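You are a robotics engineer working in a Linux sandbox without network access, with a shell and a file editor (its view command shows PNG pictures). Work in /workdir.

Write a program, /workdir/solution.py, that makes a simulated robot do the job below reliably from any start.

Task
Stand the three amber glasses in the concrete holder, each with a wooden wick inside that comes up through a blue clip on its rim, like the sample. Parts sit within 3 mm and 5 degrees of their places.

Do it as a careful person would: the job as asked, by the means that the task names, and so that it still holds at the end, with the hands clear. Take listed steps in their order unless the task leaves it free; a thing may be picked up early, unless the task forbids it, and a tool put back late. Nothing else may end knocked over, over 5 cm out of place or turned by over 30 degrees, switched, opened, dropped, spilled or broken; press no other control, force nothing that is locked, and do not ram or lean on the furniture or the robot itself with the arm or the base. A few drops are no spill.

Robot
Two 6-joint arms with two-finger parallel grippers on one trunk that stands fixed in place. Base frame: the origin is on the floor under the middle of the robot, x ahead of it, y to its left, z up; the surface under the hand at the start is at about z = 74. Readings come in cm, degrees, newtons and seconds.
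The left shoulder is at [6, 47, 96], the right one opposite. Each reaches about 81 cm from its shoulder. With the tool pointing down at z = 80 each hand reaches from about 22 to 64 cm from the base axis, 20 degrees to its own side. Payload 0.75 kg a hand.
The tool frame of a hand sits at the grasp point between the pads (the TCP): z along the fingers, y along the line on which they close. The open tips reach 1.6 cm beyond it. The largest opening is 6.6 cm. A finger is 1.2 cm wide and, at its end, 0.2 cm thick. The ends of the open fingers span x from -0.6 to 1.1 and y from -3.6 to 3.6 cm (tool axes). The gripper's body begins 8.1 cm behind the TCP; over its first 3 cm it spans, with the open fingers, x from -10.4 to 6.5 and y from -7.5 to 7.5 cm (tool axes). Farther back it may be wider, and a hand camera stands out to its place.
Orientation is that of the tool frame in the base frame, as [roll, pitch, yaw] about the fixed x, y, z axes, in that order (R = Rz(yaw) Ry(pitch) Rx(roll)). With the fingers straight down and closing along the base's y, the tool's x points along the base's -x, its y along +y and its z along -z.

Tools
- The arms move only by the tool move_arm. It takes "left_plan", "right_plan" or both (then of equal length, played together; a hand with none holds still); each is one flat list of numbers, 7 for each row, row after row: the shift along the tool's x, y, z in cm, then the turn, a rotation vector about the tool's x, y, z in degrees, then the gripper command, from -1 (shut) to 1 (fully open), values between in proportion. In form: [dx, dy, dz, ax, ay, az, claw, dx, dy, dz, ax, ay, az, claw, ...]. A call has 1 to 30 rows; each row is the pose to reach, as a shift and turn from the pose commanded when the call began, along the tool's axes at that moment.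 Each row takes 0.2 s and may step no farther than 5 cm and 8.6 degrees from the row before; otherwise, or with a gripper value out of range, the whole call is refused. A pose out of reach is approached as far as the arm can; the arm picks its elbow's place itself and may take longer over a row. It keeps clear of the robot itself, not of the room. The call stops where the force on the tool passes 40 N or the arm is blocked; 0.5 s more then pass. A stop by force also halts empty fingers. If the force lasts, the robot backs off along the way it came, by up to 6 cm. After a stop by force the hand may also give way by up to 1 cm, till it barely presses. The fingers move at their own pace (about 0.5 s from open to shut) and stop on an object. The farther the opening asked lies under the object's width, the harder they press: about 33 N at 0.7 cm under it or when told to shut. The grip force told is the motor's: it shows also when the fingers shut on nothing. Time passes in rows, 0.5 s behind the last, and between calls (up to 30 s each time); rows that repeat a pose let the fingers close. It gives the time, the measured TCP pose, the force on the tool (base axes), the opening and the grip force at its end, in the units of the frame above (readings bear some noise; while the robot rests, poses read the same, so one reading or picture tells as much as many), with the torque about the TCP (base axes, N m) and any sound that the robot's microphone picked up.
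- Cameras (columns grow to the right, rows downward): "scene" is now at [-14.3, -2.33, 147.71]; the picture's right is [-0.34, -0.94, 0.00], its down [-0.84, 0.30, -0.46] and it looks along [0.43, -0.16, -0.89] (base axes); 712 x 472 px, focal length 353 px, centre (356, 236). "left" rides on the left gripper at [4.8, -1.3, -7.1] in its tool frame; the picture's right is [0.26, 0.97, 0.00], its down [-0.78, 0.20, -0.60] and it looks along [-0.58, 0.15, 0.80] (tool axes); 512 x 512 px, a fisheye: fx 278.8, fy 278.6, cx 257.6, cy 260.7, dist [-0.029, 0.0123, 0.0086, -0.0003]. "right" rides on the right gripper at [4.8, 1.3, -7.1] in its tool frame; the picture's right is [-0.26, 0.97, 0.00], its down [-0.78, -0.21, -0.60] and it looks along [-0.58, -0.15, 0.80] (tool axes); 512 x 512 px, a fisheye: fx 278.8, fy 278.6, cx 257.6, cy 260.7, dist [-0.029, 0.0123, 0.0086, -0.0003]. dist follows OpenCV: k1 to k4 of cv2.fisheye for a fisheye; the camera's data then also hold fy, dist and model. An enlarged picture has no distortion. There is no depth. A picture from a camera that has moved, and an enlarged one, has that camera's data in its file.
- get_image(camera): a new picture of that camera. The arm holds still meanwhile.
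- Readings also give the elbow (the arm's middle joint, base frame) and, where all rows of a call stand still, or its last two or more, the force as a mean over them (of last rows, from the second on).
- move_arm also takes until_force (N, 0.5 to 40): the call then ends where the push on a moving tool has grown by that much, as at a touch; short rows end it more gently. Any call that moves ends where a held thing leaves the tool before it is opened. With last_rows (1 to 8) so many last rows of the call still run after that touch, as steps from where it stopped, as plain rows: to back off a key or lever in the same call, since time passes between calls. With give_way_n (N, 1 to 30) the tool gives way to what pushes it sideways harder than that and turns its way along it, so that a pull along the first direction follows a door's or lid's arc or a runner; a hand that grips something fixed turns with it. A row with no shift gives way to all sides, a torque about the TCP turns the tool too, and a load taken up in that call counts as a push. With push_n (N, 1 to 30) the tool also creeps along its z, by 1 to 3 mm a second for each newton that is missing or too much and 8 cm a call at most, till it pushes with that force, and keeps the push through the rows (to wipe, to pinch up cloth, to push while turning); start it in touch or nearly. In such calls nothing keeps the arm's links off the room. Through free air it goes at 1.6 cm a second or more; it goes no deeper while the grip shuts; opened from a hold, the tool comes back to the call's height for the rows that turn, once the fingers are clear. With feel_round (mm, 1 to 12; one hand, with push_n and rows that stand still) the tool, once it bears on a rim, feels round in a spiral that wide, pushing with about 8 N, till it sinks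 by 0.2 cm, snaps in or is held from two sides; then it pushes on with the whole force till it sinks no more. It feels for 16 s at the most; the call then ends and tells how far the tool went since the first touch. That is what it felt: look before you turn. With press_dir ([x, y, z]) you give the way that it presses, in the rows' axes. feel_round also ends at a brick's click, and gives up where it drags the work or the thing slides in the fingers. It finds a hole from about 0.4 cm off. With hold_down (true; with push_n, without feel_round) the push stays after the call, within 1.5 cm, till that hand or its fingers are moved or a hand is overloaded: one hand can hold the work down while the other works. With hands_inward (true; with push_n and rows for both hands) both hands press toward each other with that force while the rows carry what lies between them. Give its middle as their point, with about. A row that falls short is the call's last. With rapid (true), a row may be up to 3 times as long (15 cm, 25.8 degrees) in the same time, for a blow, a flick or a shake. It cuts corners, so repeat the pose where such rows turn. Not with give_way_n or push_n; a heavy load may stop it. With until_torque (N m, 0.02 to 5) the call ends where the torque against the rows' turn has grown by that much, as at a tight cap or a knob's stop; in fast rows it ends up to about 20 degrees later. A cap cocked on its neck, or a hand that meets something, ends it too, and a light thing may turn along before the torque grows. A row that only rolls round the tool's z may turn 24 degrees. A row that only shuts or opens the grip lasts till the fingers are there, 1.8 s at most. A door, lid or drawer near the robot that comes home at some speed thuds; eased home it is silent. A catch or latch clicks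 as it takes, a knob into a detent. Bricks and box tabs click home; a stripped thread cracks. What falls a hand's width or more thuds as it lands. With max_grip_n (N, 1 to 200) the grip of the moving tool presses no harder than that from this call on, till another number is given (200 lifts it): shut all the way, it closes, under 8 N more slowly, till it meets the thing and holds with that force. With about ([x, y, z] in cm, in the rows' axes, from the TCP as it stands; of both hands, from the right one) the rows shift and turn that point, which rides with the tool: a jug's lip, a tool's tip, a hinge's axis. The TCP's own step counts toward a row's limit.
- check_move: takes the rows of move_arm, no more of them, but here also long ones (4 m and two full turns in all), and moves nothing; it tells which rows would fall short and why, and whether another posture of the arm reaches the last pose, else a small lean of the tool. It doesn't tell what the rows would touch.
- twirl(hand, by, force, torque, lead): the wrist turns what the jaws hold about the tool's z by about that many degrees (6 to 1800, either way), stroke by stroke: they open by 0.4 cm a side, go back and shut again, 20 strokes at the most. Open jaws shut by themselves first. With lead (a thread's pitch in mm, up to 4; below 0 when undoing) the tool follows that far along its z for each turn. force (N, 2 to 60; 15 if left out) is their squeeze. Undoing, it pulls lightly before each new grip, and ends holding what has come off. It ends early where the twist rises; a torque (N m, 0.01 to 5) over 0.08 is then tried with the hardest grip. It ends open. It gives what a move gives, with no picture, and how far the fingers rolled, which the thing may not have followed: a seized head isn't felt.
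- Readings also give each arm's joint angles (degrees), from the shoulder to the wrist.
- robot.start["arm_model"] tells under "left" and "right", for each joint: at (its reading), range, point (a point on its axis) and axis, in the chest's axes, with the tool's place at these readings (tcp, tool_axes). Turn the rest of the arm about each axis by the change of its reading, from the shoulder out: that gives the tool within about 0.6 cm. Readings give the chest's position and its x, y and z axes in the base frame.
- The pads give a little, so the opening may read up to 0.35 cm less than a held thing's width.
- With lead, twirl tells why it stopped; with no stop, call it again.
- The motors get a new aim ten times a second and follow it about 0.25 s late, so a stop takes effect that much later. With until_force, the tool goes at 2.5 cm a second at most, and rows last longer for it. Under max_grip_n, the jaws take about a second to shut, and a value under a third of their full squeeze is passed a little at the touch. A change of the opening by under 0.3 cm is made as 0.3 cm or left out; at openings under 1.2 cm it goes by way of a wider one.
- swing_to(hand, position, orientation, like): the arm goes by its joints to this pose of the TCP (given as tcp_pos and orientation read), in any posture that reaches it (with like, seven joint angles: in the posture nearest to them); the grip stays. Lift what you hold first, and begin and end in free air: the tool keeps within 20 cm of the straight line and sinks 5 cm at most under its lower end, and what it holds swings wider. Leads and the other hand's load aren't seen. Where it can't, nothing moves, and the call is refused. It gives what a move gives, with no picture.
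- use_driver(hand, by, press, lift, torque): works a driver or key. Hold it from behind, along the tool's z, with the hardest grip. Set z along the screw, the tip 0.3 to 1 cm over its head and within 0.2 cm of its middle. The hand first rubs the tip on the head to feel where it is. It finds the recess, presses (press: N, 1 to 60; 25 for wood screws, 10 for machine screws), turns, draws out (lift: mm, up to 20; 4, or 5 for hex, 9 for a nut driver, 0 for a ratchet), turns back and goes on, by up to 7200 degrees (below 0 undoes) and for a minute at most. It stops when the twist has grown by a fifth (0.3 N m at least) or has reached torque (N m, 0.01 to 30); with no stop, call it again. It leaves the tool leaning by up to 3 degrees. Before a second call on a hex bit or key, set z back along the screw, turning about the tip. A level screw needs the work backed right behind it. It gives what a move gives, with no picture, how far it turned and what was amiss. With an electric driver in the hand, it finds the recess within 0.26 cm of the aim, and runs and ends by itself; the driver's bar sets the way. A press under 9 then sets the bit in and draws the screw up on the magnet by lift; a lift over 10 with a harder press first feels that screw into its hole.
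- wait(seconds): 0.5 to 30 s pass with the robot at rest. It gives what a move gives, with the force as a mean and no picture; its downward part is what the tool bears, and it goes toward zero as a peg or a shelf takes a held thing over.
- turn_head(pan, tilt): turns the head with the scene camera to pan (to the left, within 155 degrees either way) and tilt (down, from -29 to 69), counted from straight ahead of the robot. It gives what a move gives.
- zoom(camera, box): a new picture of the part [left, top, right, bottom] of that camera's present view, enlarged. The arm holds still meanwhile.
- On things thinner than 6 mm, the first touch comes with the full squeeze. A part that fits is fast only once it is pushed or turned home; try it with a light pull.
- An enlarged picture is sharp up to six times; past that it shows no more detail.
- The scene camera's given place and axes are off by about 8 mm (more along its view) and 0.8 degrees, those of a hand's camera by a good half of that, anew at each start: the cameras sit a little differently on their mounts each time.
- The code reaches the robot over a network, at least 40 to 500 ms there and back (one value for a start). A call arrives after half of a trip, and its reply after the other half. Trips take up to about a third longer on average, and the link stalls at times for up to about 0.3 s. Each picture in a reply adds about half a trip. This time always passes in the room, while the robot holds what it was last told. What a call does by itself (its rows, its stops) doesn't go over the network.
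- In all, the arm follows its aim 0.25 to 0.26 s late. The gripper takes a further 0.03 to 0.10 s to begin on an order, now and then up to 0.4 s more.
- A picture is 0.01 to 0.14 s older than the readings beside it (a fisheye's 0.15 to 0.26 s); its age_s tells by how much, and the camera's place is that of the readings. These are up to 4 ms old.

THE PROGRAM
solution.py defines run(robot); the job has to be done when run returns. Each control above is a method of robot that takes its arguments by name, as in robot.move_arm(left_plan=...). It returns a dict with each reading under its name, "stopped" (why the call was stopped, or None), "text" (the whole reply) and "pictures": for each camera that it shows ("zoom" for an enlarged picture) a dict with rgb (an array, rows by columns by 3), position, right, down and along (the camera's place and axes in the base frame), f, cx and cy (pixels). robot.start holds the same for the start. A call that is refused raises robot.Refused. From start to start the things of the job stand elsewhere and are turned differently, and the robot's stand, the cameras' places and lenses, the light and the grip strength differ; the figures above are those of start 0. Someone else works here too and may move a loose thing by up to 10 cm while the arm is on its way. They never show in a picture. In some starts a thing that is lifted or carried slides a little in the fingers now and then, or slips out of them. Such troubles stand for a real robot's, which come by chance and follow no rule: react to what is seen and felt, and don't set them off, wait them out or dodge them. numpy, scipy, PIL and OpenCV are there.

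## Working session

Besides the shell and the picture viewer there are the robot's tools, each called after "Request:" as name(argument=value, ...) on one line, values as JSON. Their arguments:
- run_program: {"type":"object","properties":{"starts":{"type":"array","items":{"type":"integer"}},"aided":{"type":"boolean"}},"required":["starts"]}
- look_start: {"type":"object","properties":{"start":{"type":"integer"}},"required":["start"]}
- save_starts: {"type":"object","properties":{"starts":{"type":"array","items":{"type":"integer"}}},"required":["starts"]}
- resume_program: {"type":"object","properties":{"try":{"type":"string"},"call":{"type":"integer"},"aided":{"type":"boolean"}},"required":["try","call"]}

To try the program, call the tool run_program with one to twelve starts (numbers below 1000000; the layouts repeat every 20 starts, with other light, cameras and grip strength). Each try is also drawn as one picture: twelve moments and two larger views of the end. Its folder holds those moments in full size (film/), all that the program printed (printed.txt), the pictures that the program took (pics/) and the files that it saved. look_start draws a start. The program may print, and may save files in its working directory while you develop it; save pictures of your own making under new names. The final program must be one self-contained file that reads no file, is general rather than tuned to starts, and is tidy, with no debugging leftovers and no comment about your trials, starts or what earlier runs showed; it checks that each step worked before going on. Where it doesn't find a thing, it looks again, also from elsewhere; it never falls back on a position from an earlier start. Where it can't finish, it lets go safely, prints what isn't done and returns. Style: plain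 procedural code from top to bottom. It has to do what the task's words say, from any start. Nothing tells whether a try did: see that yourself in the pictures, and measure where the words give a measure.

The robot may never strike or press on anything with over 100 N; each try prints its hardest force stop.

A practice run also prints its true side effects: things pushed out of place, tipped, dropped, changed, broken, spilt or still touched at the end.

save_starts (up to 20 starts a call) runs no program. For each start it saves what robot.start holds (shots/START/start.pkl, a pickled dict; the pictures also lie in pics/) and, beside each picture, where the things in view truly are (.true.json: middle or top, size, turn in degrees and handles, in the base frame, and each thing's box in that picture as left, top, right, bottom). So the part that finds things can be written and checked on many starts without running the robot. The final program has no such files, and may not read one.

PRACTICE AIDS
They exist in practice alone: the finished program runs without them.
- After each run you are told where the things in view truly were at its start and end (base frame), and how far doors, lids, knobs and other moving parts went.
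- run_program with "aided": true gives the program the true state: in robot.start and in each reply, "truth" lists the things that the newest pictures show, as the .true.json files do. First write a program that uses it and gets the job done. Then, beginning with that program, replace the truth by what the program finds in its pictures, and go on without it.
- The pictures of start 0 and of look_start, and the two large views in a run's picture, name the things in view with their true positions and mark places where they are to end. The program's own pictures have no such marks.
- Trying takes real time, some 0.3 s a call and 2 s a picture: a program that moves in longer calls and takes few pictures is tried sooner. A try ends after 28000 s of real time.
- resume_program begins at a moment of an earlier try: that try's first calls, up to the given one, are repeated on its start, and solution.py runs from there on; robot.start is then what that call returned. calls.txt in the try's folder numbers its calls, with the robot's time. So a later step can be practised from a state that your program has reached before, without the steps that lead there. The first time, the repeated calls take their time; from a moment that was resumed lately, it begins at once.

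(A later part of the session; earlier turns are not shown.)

Request:
run_program(starts=[1,2,3,4,5,6,12,13], aided=true)

```text
start 1: the program ran to its end; ended at 1063 s after 422 calls; force stops 0; side effects: none; picture: runs/016_start1/film.png
truly, at the start (base frame, cm): amber glass middle [41.8, 36.2, 76.9], turned 145.0 degrees; wooden wick middle [46.6, -4.3, 79.4], turned -78.0 degrees; blue centring clip middle [32.5, -17.7, 75.1], turned 33.0 degrees; amber glass middle [31.3, 17.1, 76.9], turned -38.0 degrees; wooden wick middle [46.9, -8.5, 79.4], turned -98.0 degrees; blue centring clip middle [33.8, -0.6, 75.1], turned -153.0 degrees; amber glass middle [32.6, 38.4, 76.9], turned -42.0 degrees; wooden wick middle [47.2, -12.6, 79.4], turned -71.0 degrees; blue centring clip middle [47.4, -26.2, 75.1], turned -159.0 degrees; wick rack middle [46.9, -8.5, 74.9], turned -86.0 degrees; desk socket switch middle [57.3, -15.5, 77.0], turned to 12.0 degrees (shut -12.0, open 12.0); warming table plug middle [57.6, -19.7, 78.0], turned 90.0 degrees; grey concrete holder middle [45.5, 13.0, 75.1], turned -90.0 degrees; green felt pad middle [58.0, 25.0, 75.1]; black bottle cap middle [66.0, 31.0, 83.2], turned 74.0 degrees; glued sample middle [46.1, 46.0, 79.5], turned -90.0 degrees
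truly, at the end (base frame, cm): amber glass middle [45.6, 21.3, 78.1], turned 79.0 degrees; wooden wick middle [46.4, 3.7, 80.4], turned -129.0 degrees; blue centring clip middle [45.7, 13.4, 81.3], turned -38.0 degrees; amber glass middle [45.6, 4.8, 78.1], turned -37.0 degrees; wooden wick middle [45.3, 13.0, 80.4], turned -39.0 degrees; blue centring clip middle [45.4, 4.3, 81.3], turned 144.0 degrees; amber glass middle [45.5, 13.0, 78.1], turned -86.0 degrees; wooden wick middle [45.6, 21.2, 80.4], turned -30.0 degrees; blue centring clip middle [45.8, 21.7, 81.3], turned -29.0 degrees; glued sample middle [46.1, 46.0, 79.5], turned -90.0 degrees; gift box lid middle [60.0, 44.5, 77.1], turned 86.0 degrees; brown gift box middle [60.0, 44.5, 75.7], turned 86.0 degrees; black bottle cap middle [66.0, 31.0, 83.2], turned 74.0 degrees; green felt pad middle [58.0, 25.0, 75.1]; warming table plug middle [57.6, -19.7, 78.0], turned 90.0 degrees; grey concrete holder middle [45.5, 13.0, 75.1], turned -90.0 degrees
truly, parts that move: desk socket switch turns from -12 (shut) to 12 (open) degrees: 12 at the start, 12 to 12 on the way, 12 at the end; scale power key slides from 0 (shut) to 2 (open) mm: -0 at the start, -0 to -0 on the way, -0 at the end; scale tare key slides from 0 (shut) to 2 (open) mm: -0 at the start, -0 to -0 on the way, -0 at the end; brown clothes peg jaw turns from 0 (shut) to 12 (open) degrees: -0 at the start, -0 to -0 on the way, -0 at the end
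29 calibrated 9 12 [45.46 12.7 ]
33 survey 3 3 3 sample 1
The left arm was stopped: stopped in row 8 (left hand): the held thing left the tool; the commanded pose is now the measured one
93 TROUBLE
94 hold lost glass 0.09 0.0
98 survey 1 3 3 sample 1
167 stuck clip
179 stuck clip
calls 422 pics 118 cpu 44

start 2: the program ran to its end; ended at 429 s after 200 calls; force stops 0; side effects: none; picture: runs/016_start2/film.png
truly, at the start (base frame, cm): amber glass middle [52.3, 20.4, 76.9], turned -91.0 degrees; wooden wick middle [53.9, -22.5, 79.4], turned -88.0 degrees; blue centring clip middle [36.8, -6.3, 75.1], turned 14.0 degrees; amber glass middle [36.6, 10.3, 76.9], turned -64.0 degrees; wooden wick middle [53.4, -26.7, 79.4], turned -108.0 degrees; blue centring clip middle [45.0, -21.8, 75.1], turned 25.0 degrees; amber glass middle [35.2, 27.9, 76.9], turned 105.0 degrees; wooden wick middle [53.0, -30.8, 79.4], turned -81.0 degrees; blue centring clip middle [45.5, -31.9, 75.1], turned -105.0 degrees; wick rack middle [53.4, -26.7, 74.9], turned -96.0 degrees; grey concrete holder middle [50.5, -2.0, 75.1], turned -90.0 degrees; desk socket switch middle [62.3, -30.5, 77.0], turned to 12.0 degrees (shut -12.0, open 12.0); warming table plug middle [62.6, -34.7, 78.0], turned 90.0 degrees; glued sample middle [48.2, 31.5, 79.5], turned -77.0 degrees
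truly, at the end (base frame, cm): amber glass middle [40.8, 10.7, 76.9], turned -130.0 degrees; wooden wick middle [53.9, -22.5, 79.4], turned -88.0 degrees; blue centring clip middle [36.8, -6.3, 75.1], turned 14.0 degrees; amber glass middle [50.5, -2.0, 78.1], turned -74.0 degrees; wooden wick middle [53.4, -26.7, 79.4], turned -108.0 degrees; blue centring clip middle [45.0, -21.8, 75.1], turned 25.0 degrees; amber glass middle [50.4, 6.3, 78.1], turned 100.0 degrees; wooden wick middle [53.0, -30.8, 79.4], turned -81.0 degrees; blue centring clip middle [45.5, -31.9, 75.1], turned -105.0 degrees; glued sample middle [48.2, 31.5, 79.5], turned -77.0 degrees; wick rack middle [53.4, -26.7, 74.9], turned -96.0 degrees; warming table plug middle [62.6, -34.7, 78.0], turned 90.0 degrees; desk socket switch middle [62.3, -30.5, 77.0], turned to 12.0 degrees (shut -12.0, open 12.0); gift box lid middle [65.0, 29.5, 77.1], turned 86.0 degrees; brown gift box middle [65.0, 29.5, 75.7], turned 86.0 degrees
truly, parts that move: desk socket switch turns from -12 (shut) to 12 (open) degrees: 12 at the start, 12 to 12 on the way, 12 at the end; brown clothes peg jaw turns from 0 (shut) to 12 (open) degrees: -0 at the start, -0 to -0 on the way, -0 at the end
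28 calibrated 10 19 [50.27 -1.63]
32 survey 3 3 3 sample 1
The left arm was stopped: stopped in row 9 (left hand): the held thing left the tool; the commanded pose is now the measured one
119 TROUBLE
120 hold lost glass 0.08 0.0
124 survey 1 3 3 sample 1
160 TROUBLE
164 survey 1 3 3 sample 1
176 hold lost glass 0.48 4.93
176 TROUBLE
177 hold lost glass 0.47 4.93
182 survey 1 3 3 sample 1
194 hold lost glass 0.48 4.93
194 TROUBLE
195 hold lost glass 0.47 4.93
200 survey 1 3 3 sample 1
calls 200 pics 67 cpu 34

start 3: the program ran to its end; ended at 808 s after 376 calls; force stops 0; side effects: none; picture: runs/016_start3/film.png
truly, at the start (base frame, cm): amber glass middle [52.2, 38.1, 76.9], turned -1.0 degrees; wooden wick middle [45.0, -7.9, 79.4], turned -80.0 degrees; blue centring clip middle [35.2, 6.2, 75.1], turned 21.0 degrees; amber glass middle [42.8, 35.1, 76.9], turned -147.0 degrees; wooden wick middle [45.2, -12.1, 79.4], turned -100.0 degrees; blue centring clip middle [37.4, -23.0, 75.1], turned 69.0 degrees; amber glass middle [34.6, 35.7, 76.9], turned -168.0 degrees; wooden wick middle [45.3, -16.3, 79.4], turned -73.0 degrees; blue centring clip middle [34.8, -2.1, 75.1], turned -104.0 degrees; wick rack middle [45.2, -12.1, 74.9], turned -88.0 degrees; glued sample middle [43.4, 48.5, 79.5], turned -97.0 degrees; grey concrete holder middle [50.5, 13.0, 75.1], turned -90.0 degrees; desk socket switch middle [62.3, -15.5, 77.0], turned to 12.0 degrees (shut -12.0, open 12.0); green felt pad middle [63.0, 25.0, 75.1]; warming table plug middle [62.6, -19.7, 78.0], turned 90.0 degrees; gift box lid middle [65.0, 44.5, 77.1], turned 86.0 degrees
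truly, at the end (base frame, cm): amber glass middle [50.5, 13.0, 78.1], turned -42.0 degrees; wooden wick middle [50.6, 4.7, 80.4], turned -38.0 degrees; blue centring clip middle [44.6, 8.9, 75.4], turned -22.0 degrees; amber glass middle [50.5, 4.7, 78.1], turned -164.0 degrees; wooden wick middle [50.6, 13.1, 80.4], turned -41.0 degrees; blue centring clip middle [50.2, 20.8, 81.3], turned 153.0 degrees; amber glass middle [50.4, 21.2, 78.1], turned 148.0 degrees; wooden wick middle [50.5, 21.3, 80.4], turned -25.0 degrees; blue centring clip middle [51.0, 13.6, 81.3], turned -38.0 degrees; glued sample middle [43.4, 48.5, 79.5], turned -97.0 degrees; gift box lid middle [65.0, 44.5, 77.1], turned 86.0 degrees; brown gift box middle [65.0, 44.5, 75.7], turned 86.0 degrees; wick rack middle [45.0, -12.3, 74.9], turned -88.0 degrees; black bottle cap middle [71.0, 31.0, 83.2], turned 74.0 degrees; grey concrete holder middle [50.5, 13.0, 75.1], turned -90.0 degrees; green felt pad middle [63.0, 25.0, 75.1]
truly, parts that move: desk socket switch turns from -12 (shut) to 12 (open) degrees: 12 at the start, 12 to 12 on the way, 12 at the end; brown clothes peg jaw turns from 0 (shut) to 12 (open) degrees: -0 at the start, -0 to -0 on the way, -0 at the end; scale tare key slides from 0 (shut) to 2 (open) mm: -0 at the start, -0 to -0 on the way, -0 at the end
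29 calibrated 10 19 [50.21 13.46]
33 survey 3 3 3 sample 1
155 stuck clip
161 stuck clip
167 stuck clip
calls 376 pics 107 cpu 35

start 4: the program ran to its end; ended at 721 s after 356 calls; force stops 0; side effects: none; picture: runs/016_start4/film.png
truly, at the start (base frame, cm): amber glass middle [43.5, 17.9, 76.9], turned -26.0 degrees; wooden wick middle [44.4, -25.2, 79.4], turned -77.0 degrees; blue centring clip middle [40.9, 3.5, 75.1], turned -63.0 degrees; amber glass middle [34.6, 20.5, 76.9], turned -73.0 degrees; wooden wick middle [44.7, -29.4, 79.4], turned -97.0 degrees; blue centring clip middle [36.3, -20.2, 75.1], turned -113.0 degrees; amber glass middle [38.4, -8.0, 76.9], turned 132.0 degrees; wooden wick middle [45.0, -33.5, 79.4], turned -70.0 degrees; blue centring clip middle [31.7, -35.2, 74.7], turned 87.0 degrees; wick rack middle [44.7, -29.4, 74.9], turned -85.0 degrees; grey concrete holder middle [50.5, -2.0, 75.1], turned -90.0 degrees; desk socket switch middle [62.3, -30.5, 77.0], turned to 12.0 degrees (shut -12.0, open 12.0); glued sample middle [42.9, 33.1, 79.5], turned -81.0 degrees; warming table plug middle [62.6, -34.7, 78.0], turned 90.0 degrees; green felt pad middle [63.0, 10.0, 75.1]; black bottle cap middle [71.0, 16.0, 83.2], turned 74.0 degrees
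truly, at the end (base frame, cm): amber glass middle [50.6, -10.2, 78.1], turned -55.0 degrees; wooden wick middle [50.5, -2.0, 80.5], turned -131.0 degrees; blue centring clip middle [51.0, -2.4, 81.3], turned -136.0 degrees; amber glass middle [50.5, 6.2, 78.1], turned -83.0 degrees; wooden wick middle [50.5, -10.2, 80.4], turned -143.0 degrees; blue centring clip middle [50.8, -10.7, 81.3], turned -148.0 degrees; amber glass middle [50.5, -2.1, 78.1], turned 132.0 degrees; wooden wick middle [50.6, 6.3, 80.5], turned 50.0 degrees; blue centring clip middle [50.1, 6.7, 81.3], turned 42.0 degrees; glued sample middle [42.9, 33.1, 79.5], turned -81.0 degrees; wick rack middle [44.6, -29.5, 74.9], turned -85.0 degrees; warming table plug middle [62.6, -34.7, 78.0], turned 90.0 degrees; desk socket switch middle [62.3, -30.5, 77.0], turned to 12.0 degrees (shut -12.0, open 12.0); gift box lid middle [65.0, 29.5, 77.1], turned 86.0 degrees; brown gift box middle [65.0, 29.5, 75.7], turned 86.0 degrees
truly, parts that move: desk socket switch turns from -12 (shut) to 12 (open) degrees: 12 at the start, 12 to 12 on the way, 12 at the end; brown clothes peg jaw turns from 0 (shut) to 12 (open) degrees: -0 at the start, -0 to -0 on the way, -0 at the end
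28 calibrated 10 57 [50.15 -2.12]
32 survey 3 3 3 sample 1
calls 356 pics 101 cpu 30

start 5: the program ran to its end; ended at 741 s after 361 calls; force stops 0; side effects: none; picture: runs/016_start5/film.png
truly, at the start (base frame, cm): amber glass middle [30.2, 37.5, 76.9], turned -33.0 degrees; wooden wick middle [48.3, -10.7, 79.4], turned -96.0 degrees; blue centring clip middle [29.2, 18.8, 75.1], turned 76.0 degrees; amber glass middle [41.5, 25.5, 76.9], turned 78.0 degrees; wooden wick middle [47.2, -14.8, 79.4], turned -116.0 degrees; blue centring clip middle [35.6, -17.7, 75.1], turned 143.0 degrees; amber glass middle [28.9, 27.1, 76.9], turned -112.0 degrees; wooden wick middle [46.2, -18.9, 79.4], turned -89.0 degrees; blue centring clip middle [36.8, 0.3, 75.1], turned -175.0 degrees; glued sample middle [43.3, 38.7, 79.5], turned -117.0 degrees; gift box lid middle [60.0, 39.5, 77.1], turned 86.0 degrees; black bottle cap middle [66.0, 26.0, 83.2], turned 74.0 degrees; brown gift box middle [60.0, 39.5, 75.7], turned 86.0 degrees; lavender oil bottle middle [66.0, 26.0, 78.8], turned 74.0 degrees; green felt pad middle [58.0, 20.0, 75.1]; black bottle cap middle [69.0, 18.0, 83.2], turned 105.0 degrees
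truly, at the end (base frame, cm): amber glass middle [45.5, 8.1, 78.1], turned -63.0 degrees; wooden wick middle [45.6, 8.1, 80.4], turned -130.0 degrees; blue centring clip middle [45.2, 8.5, 81.3], turned 41.0 degrees; amber glass middle [45.6, 16.2, 78.1], turned 46.0 degrees; wooden wick middle [45.4, -0.1, 80.5], turned -132.0 degrees; blue centring clip middle [45.9, -0.4, 81.3], turned -139.0 degrees; amber glass middle [45.5, -0.1, 78.1], turned -82.0 degrees; wooden wick middle [46.5, 15.1, 80.3], turned -129.0 degrees; blue centring clip middle [45.4, 15.6, 81.3], turned 146.0 degrees; glued sample middle [43.3, 38.7, 79.5], turned -117.0 degrees; gift box lid middle [60.0, 39.5, 77.1], turned 86.0 degrees; brown gift box middle [60.0, 39.5, 75.7], turned 86.0 degrees; warming table plug middle [57.6, -24.7, 78.0], turned 90.0 degrees; black bottle cap middle [66.0, 26.0, 83.2], turned 74.0 degrees; desk socket switch middle [57.3, -20.5, 77.0], turned to 12.0 degrees (shut -12.0, open 12.0); wick rack middle [47.1, -15.0, 74.9], turned -104.0 degrees
truly, parts that move: desk socket switch turns from -12 (shut) to 12 (open) degrees: 12 at the start, 12 to 12 on the way, 12 at the end; scale tare key slides from 0 (shut) to 2 (open) mm: -0 at the start, -0 to -0 on the way, -0 at the end; scale power key slides from 0 (shut) to 2 (open) mm: -0 at the start, -0 to -0 on the way, -0 at the end; brown clothes peg jaw turns from 0 (shut) to 12 (open) degrees: -0 at the start, -0 to -0 on the way, -0 at the end
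28 calibrated 10 17 [45.37  7.98]
32 survey 3 3 3 sample 1
322 stuck clip
331 stuck clip
343 stuck clip
calls 361 pics 94 cpu 29

start 6: the program ran to its end; ended at 727 s after 331 calls; force stops 0; side effects: none; picture: runs/016_start6/film.png
truly, at the start (base frame, cm): amber glass middle [52.1, 16.3, 76.9], turned -174.0 degrees; wooden wick middle [56.6, -19.6, 79.4], turned -94.0 degrees; blue centring clip middle [40.7, -0.2, 75.1], turned 68.0 degrees; amber glass middle [35.7, 10.9, 76.9], turned -36.0 degrees; wooden wick middle [55.7, -23.7, 79.4], turned -114.0 degrees; blue centring clip middle [51.1, -39.2, 75.1], turned 148.0 degrees; amber glass middle [43.7, 21.8, 76.9], turned -131.0 degrees; wooden wick middle [54.9, -27.8, 79.4], turned -87.0 degrees; blue centring clip middle [41.8, -22.2, 75.1], turned 171.0 degrees; grey concrete holder middle [50.5, -2.0, 75.1], turned -90.0 degrees; wick rack middle [55.7, -23.7, 74.9], turned -102.0 degrees; glued sample middle [45.1, 32.8, 79.5], turned -94.0 degrees
truly, at the end (base frame, cm): amber glass middle [50.6, -10.2, 78.1], turned 108.0 degrees; wooden wick middle [50.7, 6.2, 80.5], turned -130.0 degrees; blue centring clip middle [50.5, -1.4, 81.3], turned 29.0 degrees; amber glass middle [50.6, -2.0, 78.1], turned -55.0 degrees; wooden wick middle [50.6, -10.1, 80.5], turned -142.0 degrees; blue centring clip middle [50.9, -10.6, 81.3], turned -151.0 degrees; amber glass middle [50.4, 6.2, 78.1], turned 159.0 degrees; wooden wick middle [50.9, -1.8, 80.5], turned -140.0 degrees; blue centring clip middle [51.0, 5.6, 81.3], turned -139.0 degrees; glued sample middle [45.1, 32.8, 79.5], turned -94.0 degrees; warming table plug middle [62.6, -34.7, 78.0], turned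 90.0 degrees; wick rack middle [55.6, -23.8, 74.9], turned -101.0 degrees; desk socket switch middle [62.3, -30.5, 77.0], turned to 12.0 degrees (shut -12.0, open 12.0); gift box lid middle [65.0, 29.5, 77.1], turned 86.0 degrees; brown gift box middle [65.0, 29.5, 75.7], turned 86.0 degrees
truly, parts that move: desk socket switch turns from -12 (shut) to 12 (open) degrees: 12 at the start, 12 to 12 on the way, 12 at the end; brown clothes peg jaw turns from 0 (shut) to 12 (open) degrees: -0 at the start, -0 to -0 on the way, -0 at the end; scale tare key slides from 0 (shut) to 2 (open) mm: -0 at the start, -0 to -0 on the way, -0 at the end; scale power key slides from 0 (shut) to 2 (open) mm: -0 at the start, -0 to -0 on the way, -0 at the end
28 calibrated 10 55 [50.95 -2.74]
32 survey 3 3 3 sample 1
65 TROUBLE
68 survey 2 3 3 sample 1
calls 331 pics 98 cpu 33

start 12: the program ran to its end; ended at 990 s after 441 calls; force stops 0; side effects: none; picture: runs/016_start12/film.png
truly, at the start (base frame, cm): amber glass middle [53.8, 30.2, 76.9], turned -90.0 degrees; wooden wick middle [50.8, -7.7, 79.4], turned -64.0 degrees; blue centring clip middle [46.8, 3.2, 75.1], turned 102.0 degrees; amber glass middle [44.4, 24.3, 76.9], turned -32.0 degrees; wooden wick middle [52.1, -11.7, 79.4], turned -84.0 degrees; blue centring clip middle [41.4, -5.7, 75.1], turned 174.0 degrees; amber glass middle [42.7, 44.1, 76.9], turned 122.0 degrees; wooden wick middle [53.4, -15.7, 79.4], turned -57.0 degrees; blue centring clip middle [48.8, -26.1, 75.1], turned -107.0 degrees; wick rack middle [52.1, -11.7, 74.9], turned -72.0 degrees; grey concrete holder middle [55.5, 13.0, 75.1], turned -90.0 degrees; desk socket switch middle [67.3, -15.5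, 77.0], turned to 12.0 degrees (shut -12.0, open 12.0); glued sample middle [54.2, 41.5, 79.5], turned -87.0 degrees; warming table plug middle [67.6, -19.7, 78.0], turned 90.0 degrees
truly, at the end (base frame, cm): amber glass middle [55.6, 21.2, 78.1], turned -91.0 degrees; wooden wick middle [55.7, 21.3, 80.5], turned -25.0 degrees; blue centring clip middle [53.6, 5.3, 81.3], turned 142.0 degrees; amber glass middle [55.6, 4.7, 78.1], turned -9.0 degrees; wooden wick middle [55.6, 4.7, 80.4], turned -37.0 degrees; blue centring clip middle [54.5, 12.7, 80.7], turned 78.0 degrees; amber glass middle [55.4, 13.1, 78.1], turned 94.0 degrees; wooden wick middle [56.2, 12.8, 80.5], turned 142.0 degrees; blue centring clip middle [55.7, 21.8, 81.3], turned -25.0 degrees; glued sample middle [54.2, 41.5, 79.5], turned -87.0 degrees; wick rack middle [51.9, -11.8, 74.9], turned -73.0 degrees; gift box lid middle [70.0, 44.5, 77.1], turned 86.0 degrees
truly, parts that move: desk socket switch turns from -12 (shut) to 12 (open) degrees: 12 at the start, 12 to 12 on the way, 12 at the end; brown clothes peg jaw turns from 0 (shut) to 12 (open) degrees: -0 at the start, -0 to -0 on the way, -0 at the end
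29 calibrated 10 35 [55.7  12.13]
33 survey 3 3 3 sample 1
190 stuck clip
288 stuck clip
305 stuck clip
calls 441 pics 114 cpu 38

start 13: the program ran to its end; ended at 1251 s after 547 calls; force stops 0; side effects: none; picture: runs/016_start13/film.png
truly, at the start (base frame, cm): amber glass middle [53.7, 27.3, 76.9], turned -112.0 degrees; wooden wick middle [56.2, -14.4, 79.4], turned -82.0 degrees; blue centring clip middle [42.7, -25.4, 75.1], turned 80.0 degrees; amber glass middle [46.8, 6.1, 76.9], turned 162.0 degrees; wooden wick middle [56.2, -18.6, 79.4], turned -102.0 degrees; blue centring clip middle [44.6, -3.7, 75.1], turned -93.0 degrees; amber glass middle [38.3, 17.2, 76.9], turned -60.0 degrees; wooden wick middle [56.2, -22.8, 79.4], turned -75.0 degrees; blue centring clip middle [55.6, -31.8, 75.1], turned 40.0 degrees; grey concrete holder middle [55.5, 3.0, 75.1], turned -90.0 degrees; wick rack middle [56.2, -18.6, 74.9], turned -90.0 degrees
truly, at the end (base frame, cm): amber glass middle [55.4, 11.2, 78.1], turned 158.0 degrees; wooden wick middle [55.7, 11.1, 80.5], turned -39.0 degrees; blue centring clip middle [47.1, 11.0, 75.1], turned 52.0 degrees; amber glass middle [55.5, -5.1, 78.1], turned 142.0 degrees; wooden wick middle [55.7, -5.0, 80.4], turned -142.0 degrees; blue centring clip middle [55.8, -5.6, 81.3], turned -151.0 degrees; amber glass middle [55.6, 3.0, 78.1], turned -89.0 degrees; wooden wick middle [56.4, 2.5, 80.4], turned -39.0 degrees; blue centring clip middle [55.2, 10.7, 81.3], turned 140.0 degrees; glued sample middle [51.3, 37.1, 79.5], turned -97.0 degrees; wick rack middle [55.8, -18.7, 74.9], turned -89.0 degrees; warming table plug middle [67.6, -29.7, 78.0], turned 90.0 degrees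; gift box lid middle [70.0, 34.5, 77.1], turned 86.0 degrees
truly, parts that move: desk socket switch turns from -12 (shut) to 12 (open) degrees: 12 at the start, 12 to 12 on the way, 12 at the end; brown clothes peg jaw turns from 0 (shut) to 12 (open) degrees: -0 at the start, -0 to -0 on the way, -0 at the end; scale tare key slides from 0 (shut) to 2 (open) mm: -0 at the start, -0 to -0 on the way, -0 at the end; scale power key slides from 0 (shut) to 2 (open) mm: -0 at the start, -0 to -0 on the way, -0 at the end
28 calibrated 9 47 [55.26  3.02]
32 survey 3 3 3 sample 1
272 stuck clip
281 stuck clip
293 stuck clip
299 stuck clip
305 stuck clip
311 stuck clip
311 TROUBLE
316 survey 0 1 2 sample 1
346 stuck clip
352 stuck clip
372 stuck clip
392 stuck clip
412 stuck clip
calls 547 pics 143 cpu 48
```

```bash
cd /workdir && ls && wc -l src/*.py dev.py 2>/dev/null; cat src/p1.py
```

```text
__pycache__
an_lag.py
an_lag2.py
build.sh
cal.pkl
clipfit.py
explore_lib.py
fingerfit.py
items.pkl
mont.py
old
pics
plot.py
runs
shots
solution.py
src
start0
t_cal.py
t_f.py
t_g.py
t_h.py
t_plan.py
t_r.py
t_reg.py
t_s.py
t_sample.py
t_scene.py
t_seat.py
t_v.py
tools.py
tune_lag.py
view
vis.py
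   42 src/collect.py
   32 src/dev.py
  268 src/p1.py
  365 src/p2.py
  186 src/p3.py
  381 src/p4.py
   16 src/stairs.py
 1290 total
"""Stand three glasses in the holder and give each a wick and a clip.

Lengths are in cm and angles in degrees. A pose is a 4 x 4 matrix in the base frame.
"""
import cv2
import numpy as np
from numpy.linalg import inv, norm
from scipy.optimize import least_squares
from scipy.spatial.transform import Rotation

TABLE = 74.0
UP = np.array([0.0, 0.0, 1.0])


# ---------------------------------------------------------------- geometry

def frame(rotation=None, position=(0, 0, 0)):
    pose = np.eye(4)
    pose[:3, 3] = position
    if rotation is not None:
        pose[:3, :3] = rotation
    return pose


def turn(axis, angle):
    """Rotation matrix about axis 0, 1 or 2; an array of angles gives an array of matrices."""
    c, s = np.cos(np.radians(angle)), np.sin(np.radians(angle))
    i, j = (axis + 1) % 3, (axis + 2) % 3
    matrix = np.zeros(np.shape(angle) + (3, 3))
    matrix[..., axis, axis] = 1
    matrix[..., i, i] = matrix[..., j, j] = c
    matrix[..., j, i], matrix[..., i, j] = s, -s
    return matrix


def upright(x, y, z, yaw=0.0):
    return frame(turn(2, yaw), (x, y, z))


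def raised(pose, height):
    return frame(position=height * UP) @ pose


def put(pose, points):
    return np.asarray(points, float) @ pose[:3, :3].T + pose[:3, 3]


def nudge(pose, step):
    """Shift and turn a pose along its own axes."""
    return pose @ frame(Rotation.from_rotvec(step[3:], degrees=True).as_matrix(), step[:3])


def step_between(a, b):
    change = inv(a) @ b
    return np.r_[change[:3, 3], Rotation.from_matrix(change[:3, :3]).as_rotvec(degrees=True)]


def wrap(angle, period=360):
    return (angle + period / 2) % period - period / 2


def heading(vector):
    return np.degrees(np.arctan2(vector[..., 1], vector[..., 0]))


def yaw_of(pose):
    return heading(pose[:3, 0])


def lean_of(pose):
    return np.degrees(np.arccos(np.clip(pose[2, 2], -1, 1)))


def apart(a, b):
    """Level distance between two poses."""
    return norm(a[:2, 3] - b[:2, 3])


# ---------------------------------------------------------------- the arms

ELBOW = np.array([5.955, 0.0, 30.0])
FOREARM = 30.0
WRIST_TO_TCP = 19.975
STRETCH = 59.6                        # farthest that the wrist is sent from the shoulder
FULL_GAP = 6.6
FINGERS_DOWN = np.diag([-1.0, 1.0, -1.0])
DRAG = np.array([0.28, 0.62, 0.42, 0.12, 0.13, 0.28])   # how far friction makes each joint trail


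def forward(arm, q):
    side = arm['side']
    upper = turn(2, side * q[0]) @ turn(1, q[1])
    lower = upper @ turn(1, q[2])
    tool = lower @ turn(2, side * q[3]) @ turn(1, q[4]) @ turn(2, side * q[5])
    return frame(tool, arm['shoulder'] + upper @ ELBOW + lower[:, 2] * FOREARM + tool[:, 2] * WRIST_TO_TCP)


def wrist_of(arm, pose):
    return pose[..., :3, 3] - pose[..., :3, 2] * WRIST_TO_TCP - arm['shoulder']


def inverse(arm, pose):
    """Joint angles, elbow up, for one pose or an array of poses; out of reach the arm stretches."""
    wrist = wrist_of(arm, pose)
    upper, crook = norm(ELBOW), np.arctan2(ELBOW[0], ELBOW[2])
    span = np.minimum(norm(wrist, axis=-1), STRETCH + 0.6)
    bend = np.arccos((span ** 2 - upper ** 2 - FOREARM ** 2) / (2 * upper * FOREARM))
    slope = np.arctan2(norm(wrist[..., :2], axis=-1), wrist[..., 2])
    shoulder = np.degrees(slope - np.arctan2(FOREARM * np.sin(bend), upper + FOREARM * np.cos(bend)) - crook)
    elbow, waist = np.degrees(bend + crook), heading(wrist)
    rest = turn(1, -shoulder - elbow) @ turn(2, -waist) @ pose[..., :3, :3]
    pitch = np.degrees(np.arccos(np.clip(rest[..., 2, 2], -1, 1)))
    roll, spin = heading(rest[..., :, 2]), heading(rest[..., 2, :] * [-1, 1, 1])
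    side = arm['side']
    return np.stack([side * waist, shoulder, elbow, side * roll, pitch, side * spin], -1)


def hand_axes(azimuth, tilt, roll=0.0):
    """Fingers down, leaning forward by tilt along the azimuth, with the camera behind them."""
    return turn(2, azimuth) @ turn(1, -np.asarray(tilt)) @ turn(0, roll) @ FINGERS_DOWN


def hand_angles(pose):
    return Rotation.from_matrix(pose[:3, :3] @ FINGERS_DOWN).as_euler('ZYX', degrees=True) * [1, -1, 1]


def read_pose(arm, reply):
    axes = Rotation.from_euler('xyz', reply[arm['hand'] + '_orientation'], degrees=True).as_matrix()
    return frame(axes, reply[arm['hand'] + '_tcp_pos'])


def take_readings(arm, reply):
    arm['q'] = inverse(arm, read_pose(arm, reply))
    arm['gap'] = reply[arm['hand'] + '_finger_gap']


def make_arm(robot, hand):
    side = 1 if hand == 'right' else -1
    lens = Rotation.from_euler('ZXZ', [14.85 * side - 90, 36.7, 180], degrees=True).as_matrix()
    arm = dict(hand=hand, side=side, shoulder=np.array([6.0, -47.0 * side, 96.0]), claw=1.0, load=None,
               lags=[], way=np.zeros(6), zero=np.zeros(6), mount=frame(lens, (4.8, 1.28 * side, -7.1)))
    take_readings(arm, robot.start)
    return arm


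def tool_pose(arm):
    """Where the tool truly is: the readings, corrected by the joints' zero errors."""
    return forward(arm, arm['q'] + arm['zero'])


def anchor(robot, arm):
    """Make the commanded pose a known one, at the start and after a stopped call."""
    pose = forward(arm, arm['q'] + expected_lag(arm, arm['q'][None], np.zeros((1, 6)))[0])
    angles = Rotation.from_matrix(pose[:3, :3]).as_euler('xyz', degrees=True)
    reply = robot.swing_to(hand=arm['hand'], position=pose[:3, 3].tolist(), orientation=angles.tolist(),
                           like=np.insert(arm['q'], 2, 0).tolist())
    arm['sent'], arm['way'] = pose, np.zeros(6)
    take_readings(arm, reply)


def usual_lag(q, way):
    """Friction against the way of each joint, and the sag of shoulder and elbow."""
    reach = norm(ELBOW) * np.sin(np.radians(q[:, 1] + 11)) + FOREARM * np.sin(np.radians(q[:, 1] + q[:, 2]))
    lag = way * DRAG
    lag[:, 1] -= 0.027 * reach - 0.2
    lag[:, 2] -= 0.55
    return lag


def expected_lag(arm, q, way):
    """Command minus reading for joints that move in the given ways, learnt from the earlier moves."""
    lag = usual_lag(q, way)
    if not arm['lags']:
        return lag
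    seen_q, seen_way, seen_lag = map(np.array, zip(*arm['lags'][-90:]))
    surprise = seen_lag - usual_lag(seen_q, seen_way)
    count = len(seen_q)
    distance = norm(np.r_[seen_q, q][:, None] - seen_q, axis=2)
    alike = 1 + 0.5 * np.exp(-0.5 * (distance / 45) ** 2) + 0.6 * np.exp(-distance / 8)
    for j in range(6):
        ways = np.r_[seen_way[:, j], way[:, j]]
        kernel = alike * (1 + 0.3 * ways[:, None] * ways[:count])
        lag[:, j] += kernel[count:] @ np.linalg.solve(kernel[:count] + np.eye(count), surprise[:, j])
    return lag


def send(robot, arm, poses, **options):
    """Play commanded poses, a row each. Tells whether all of them were played."""
    for first in range(0, len(poses), 30):
        batch = poses[first:first + 30]
        rows = [float(v) for pose in batch for v in (*step_between(arm['sent'], pose), arm['claw'])]
        reply = robot.move_arm(**{arm['hand'] + '_plan': rows}, **options)
        take_readings(arm, reply)
        arm['sent'] = batch[-1]
        if reply['stopped']:
            print('The', arm['hand'], 'arm was stopped:', reply['stopped'])
            anchor(robot, arm)
            return False
    return True


def follow(robot, arm, poses, learn=True):
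    """Lead the tool through true poses, commanding each joint ahead by what it will trail."""
    q = inverse(arm, np.array(poses)) - arm['zero']
    ways = [arm['way']] * 3
    for change in np.diff(np.r_[[arm['q']], q, [q[-1]] * 4], axis=0):
        ways.append(np.clip(ways[-1] + change / 0.04, -1, 1))
    ways = np.array(ways)
    eased = (ways[:-3] + ways[1:-2] + ways[2:-1] + ways[3:]) / 4
    q = np.r_[[arm['q']] * 2, q, [q[-1]] * 2]
    command = q + expected_lag(arm, q, eased)
    arm['way'] = ways[-1]
    done = send(robot, arm, [forward(arm, c) for c in command])
    if done and learn:
        arm['lags'].append((arm['q'], arm['way'], command[-1] - arm['q']))
    return done


def blend(arm, a, b, shares):
    """Poses between two poses; the wrist goes straight, which keeps it within reach."""
    shares = np.asarray(shares)[:, None]
    angles = hand_angles(a) * (1 - shares) + hand_angles(b) * shares
    wrist = wrist_of(arm, a) * (1 - shares) + wrist_of(arm, b) * shares
    return [frame(axes, arm['shoulder'] + w + axes[:, 2] * WRIST_TO_TCP)
            for axes, w in zip(hand_axes(*angles.T), wrist)]


def glide(robot, arm, goals, pace=3.0, learn=True):
    """Go by way of the goals, easing in and out, at no more than pace cm a row."""
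    poses = [tool_pose(arm)]
    for goal in goals:
        ends = blend(arm, poses[-1], goal, np.linspace(0, 1, 9))
        steps = np.array([step_between(a, b) for a, b in zip(ends, ends[1:])])
        rows = 8 * max(norm(steps[:, :3], axis=1).max() / pace, norm(steps[:, 3:], axis=1).max() / 6)
        count = int(1.57 * rows) + 2
        poses += blend(arm, poses[-1], goal, 0.5 - 0.5 * np.cos(np.pi * np.arange(1, count + 1) / count))
    return follow(robot, arm, poses[1:], learn)


def home_in(robot, arm, goal, within):
    """Come down onto a pose in two stages, again and again until the readings agree with it."""
    for _ in range(4):
        if not (glide(robot, arm, [raised(goal, 0.8)], 1.0) and glide(robot, arm, [goal], 1.0)):
            return False
        if apart(tool_pose(arm), goal) < within:
            break
        glide(robot, arm, [raised(goal, 1.8)], 1.0)
    else:
        return glide(robot, arm, [goal], 1.0)
    return True


def set_fingers(robot, arm, gap, **options):
    arm['claw'] = float(np.clip(2 * gap / FULL_GAP - 1, -1, 1))
    return send(robot, arm, [arm['sent']] * (5 if gap == 0 else 2), **options)


def within_reach(arm, pose):
    """The pose, drawn in toward the shoulder if it lies beyond reach."""
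    wrist = wrist_of(arm, pose)
    level = np.sqrt(max((STRETCH - 1) ** 2 - wrist[2] ** 2, 1))
    pull = min(level / norm(wrist[:2]), 1) - 1
    return frame(position=(*wrist[:2] * pull, 0)) @ pose


def park_pose(arm):
    return frame(hand_axes(0, 0), (34, -42 * arm['side'], TABLE + 29))
```

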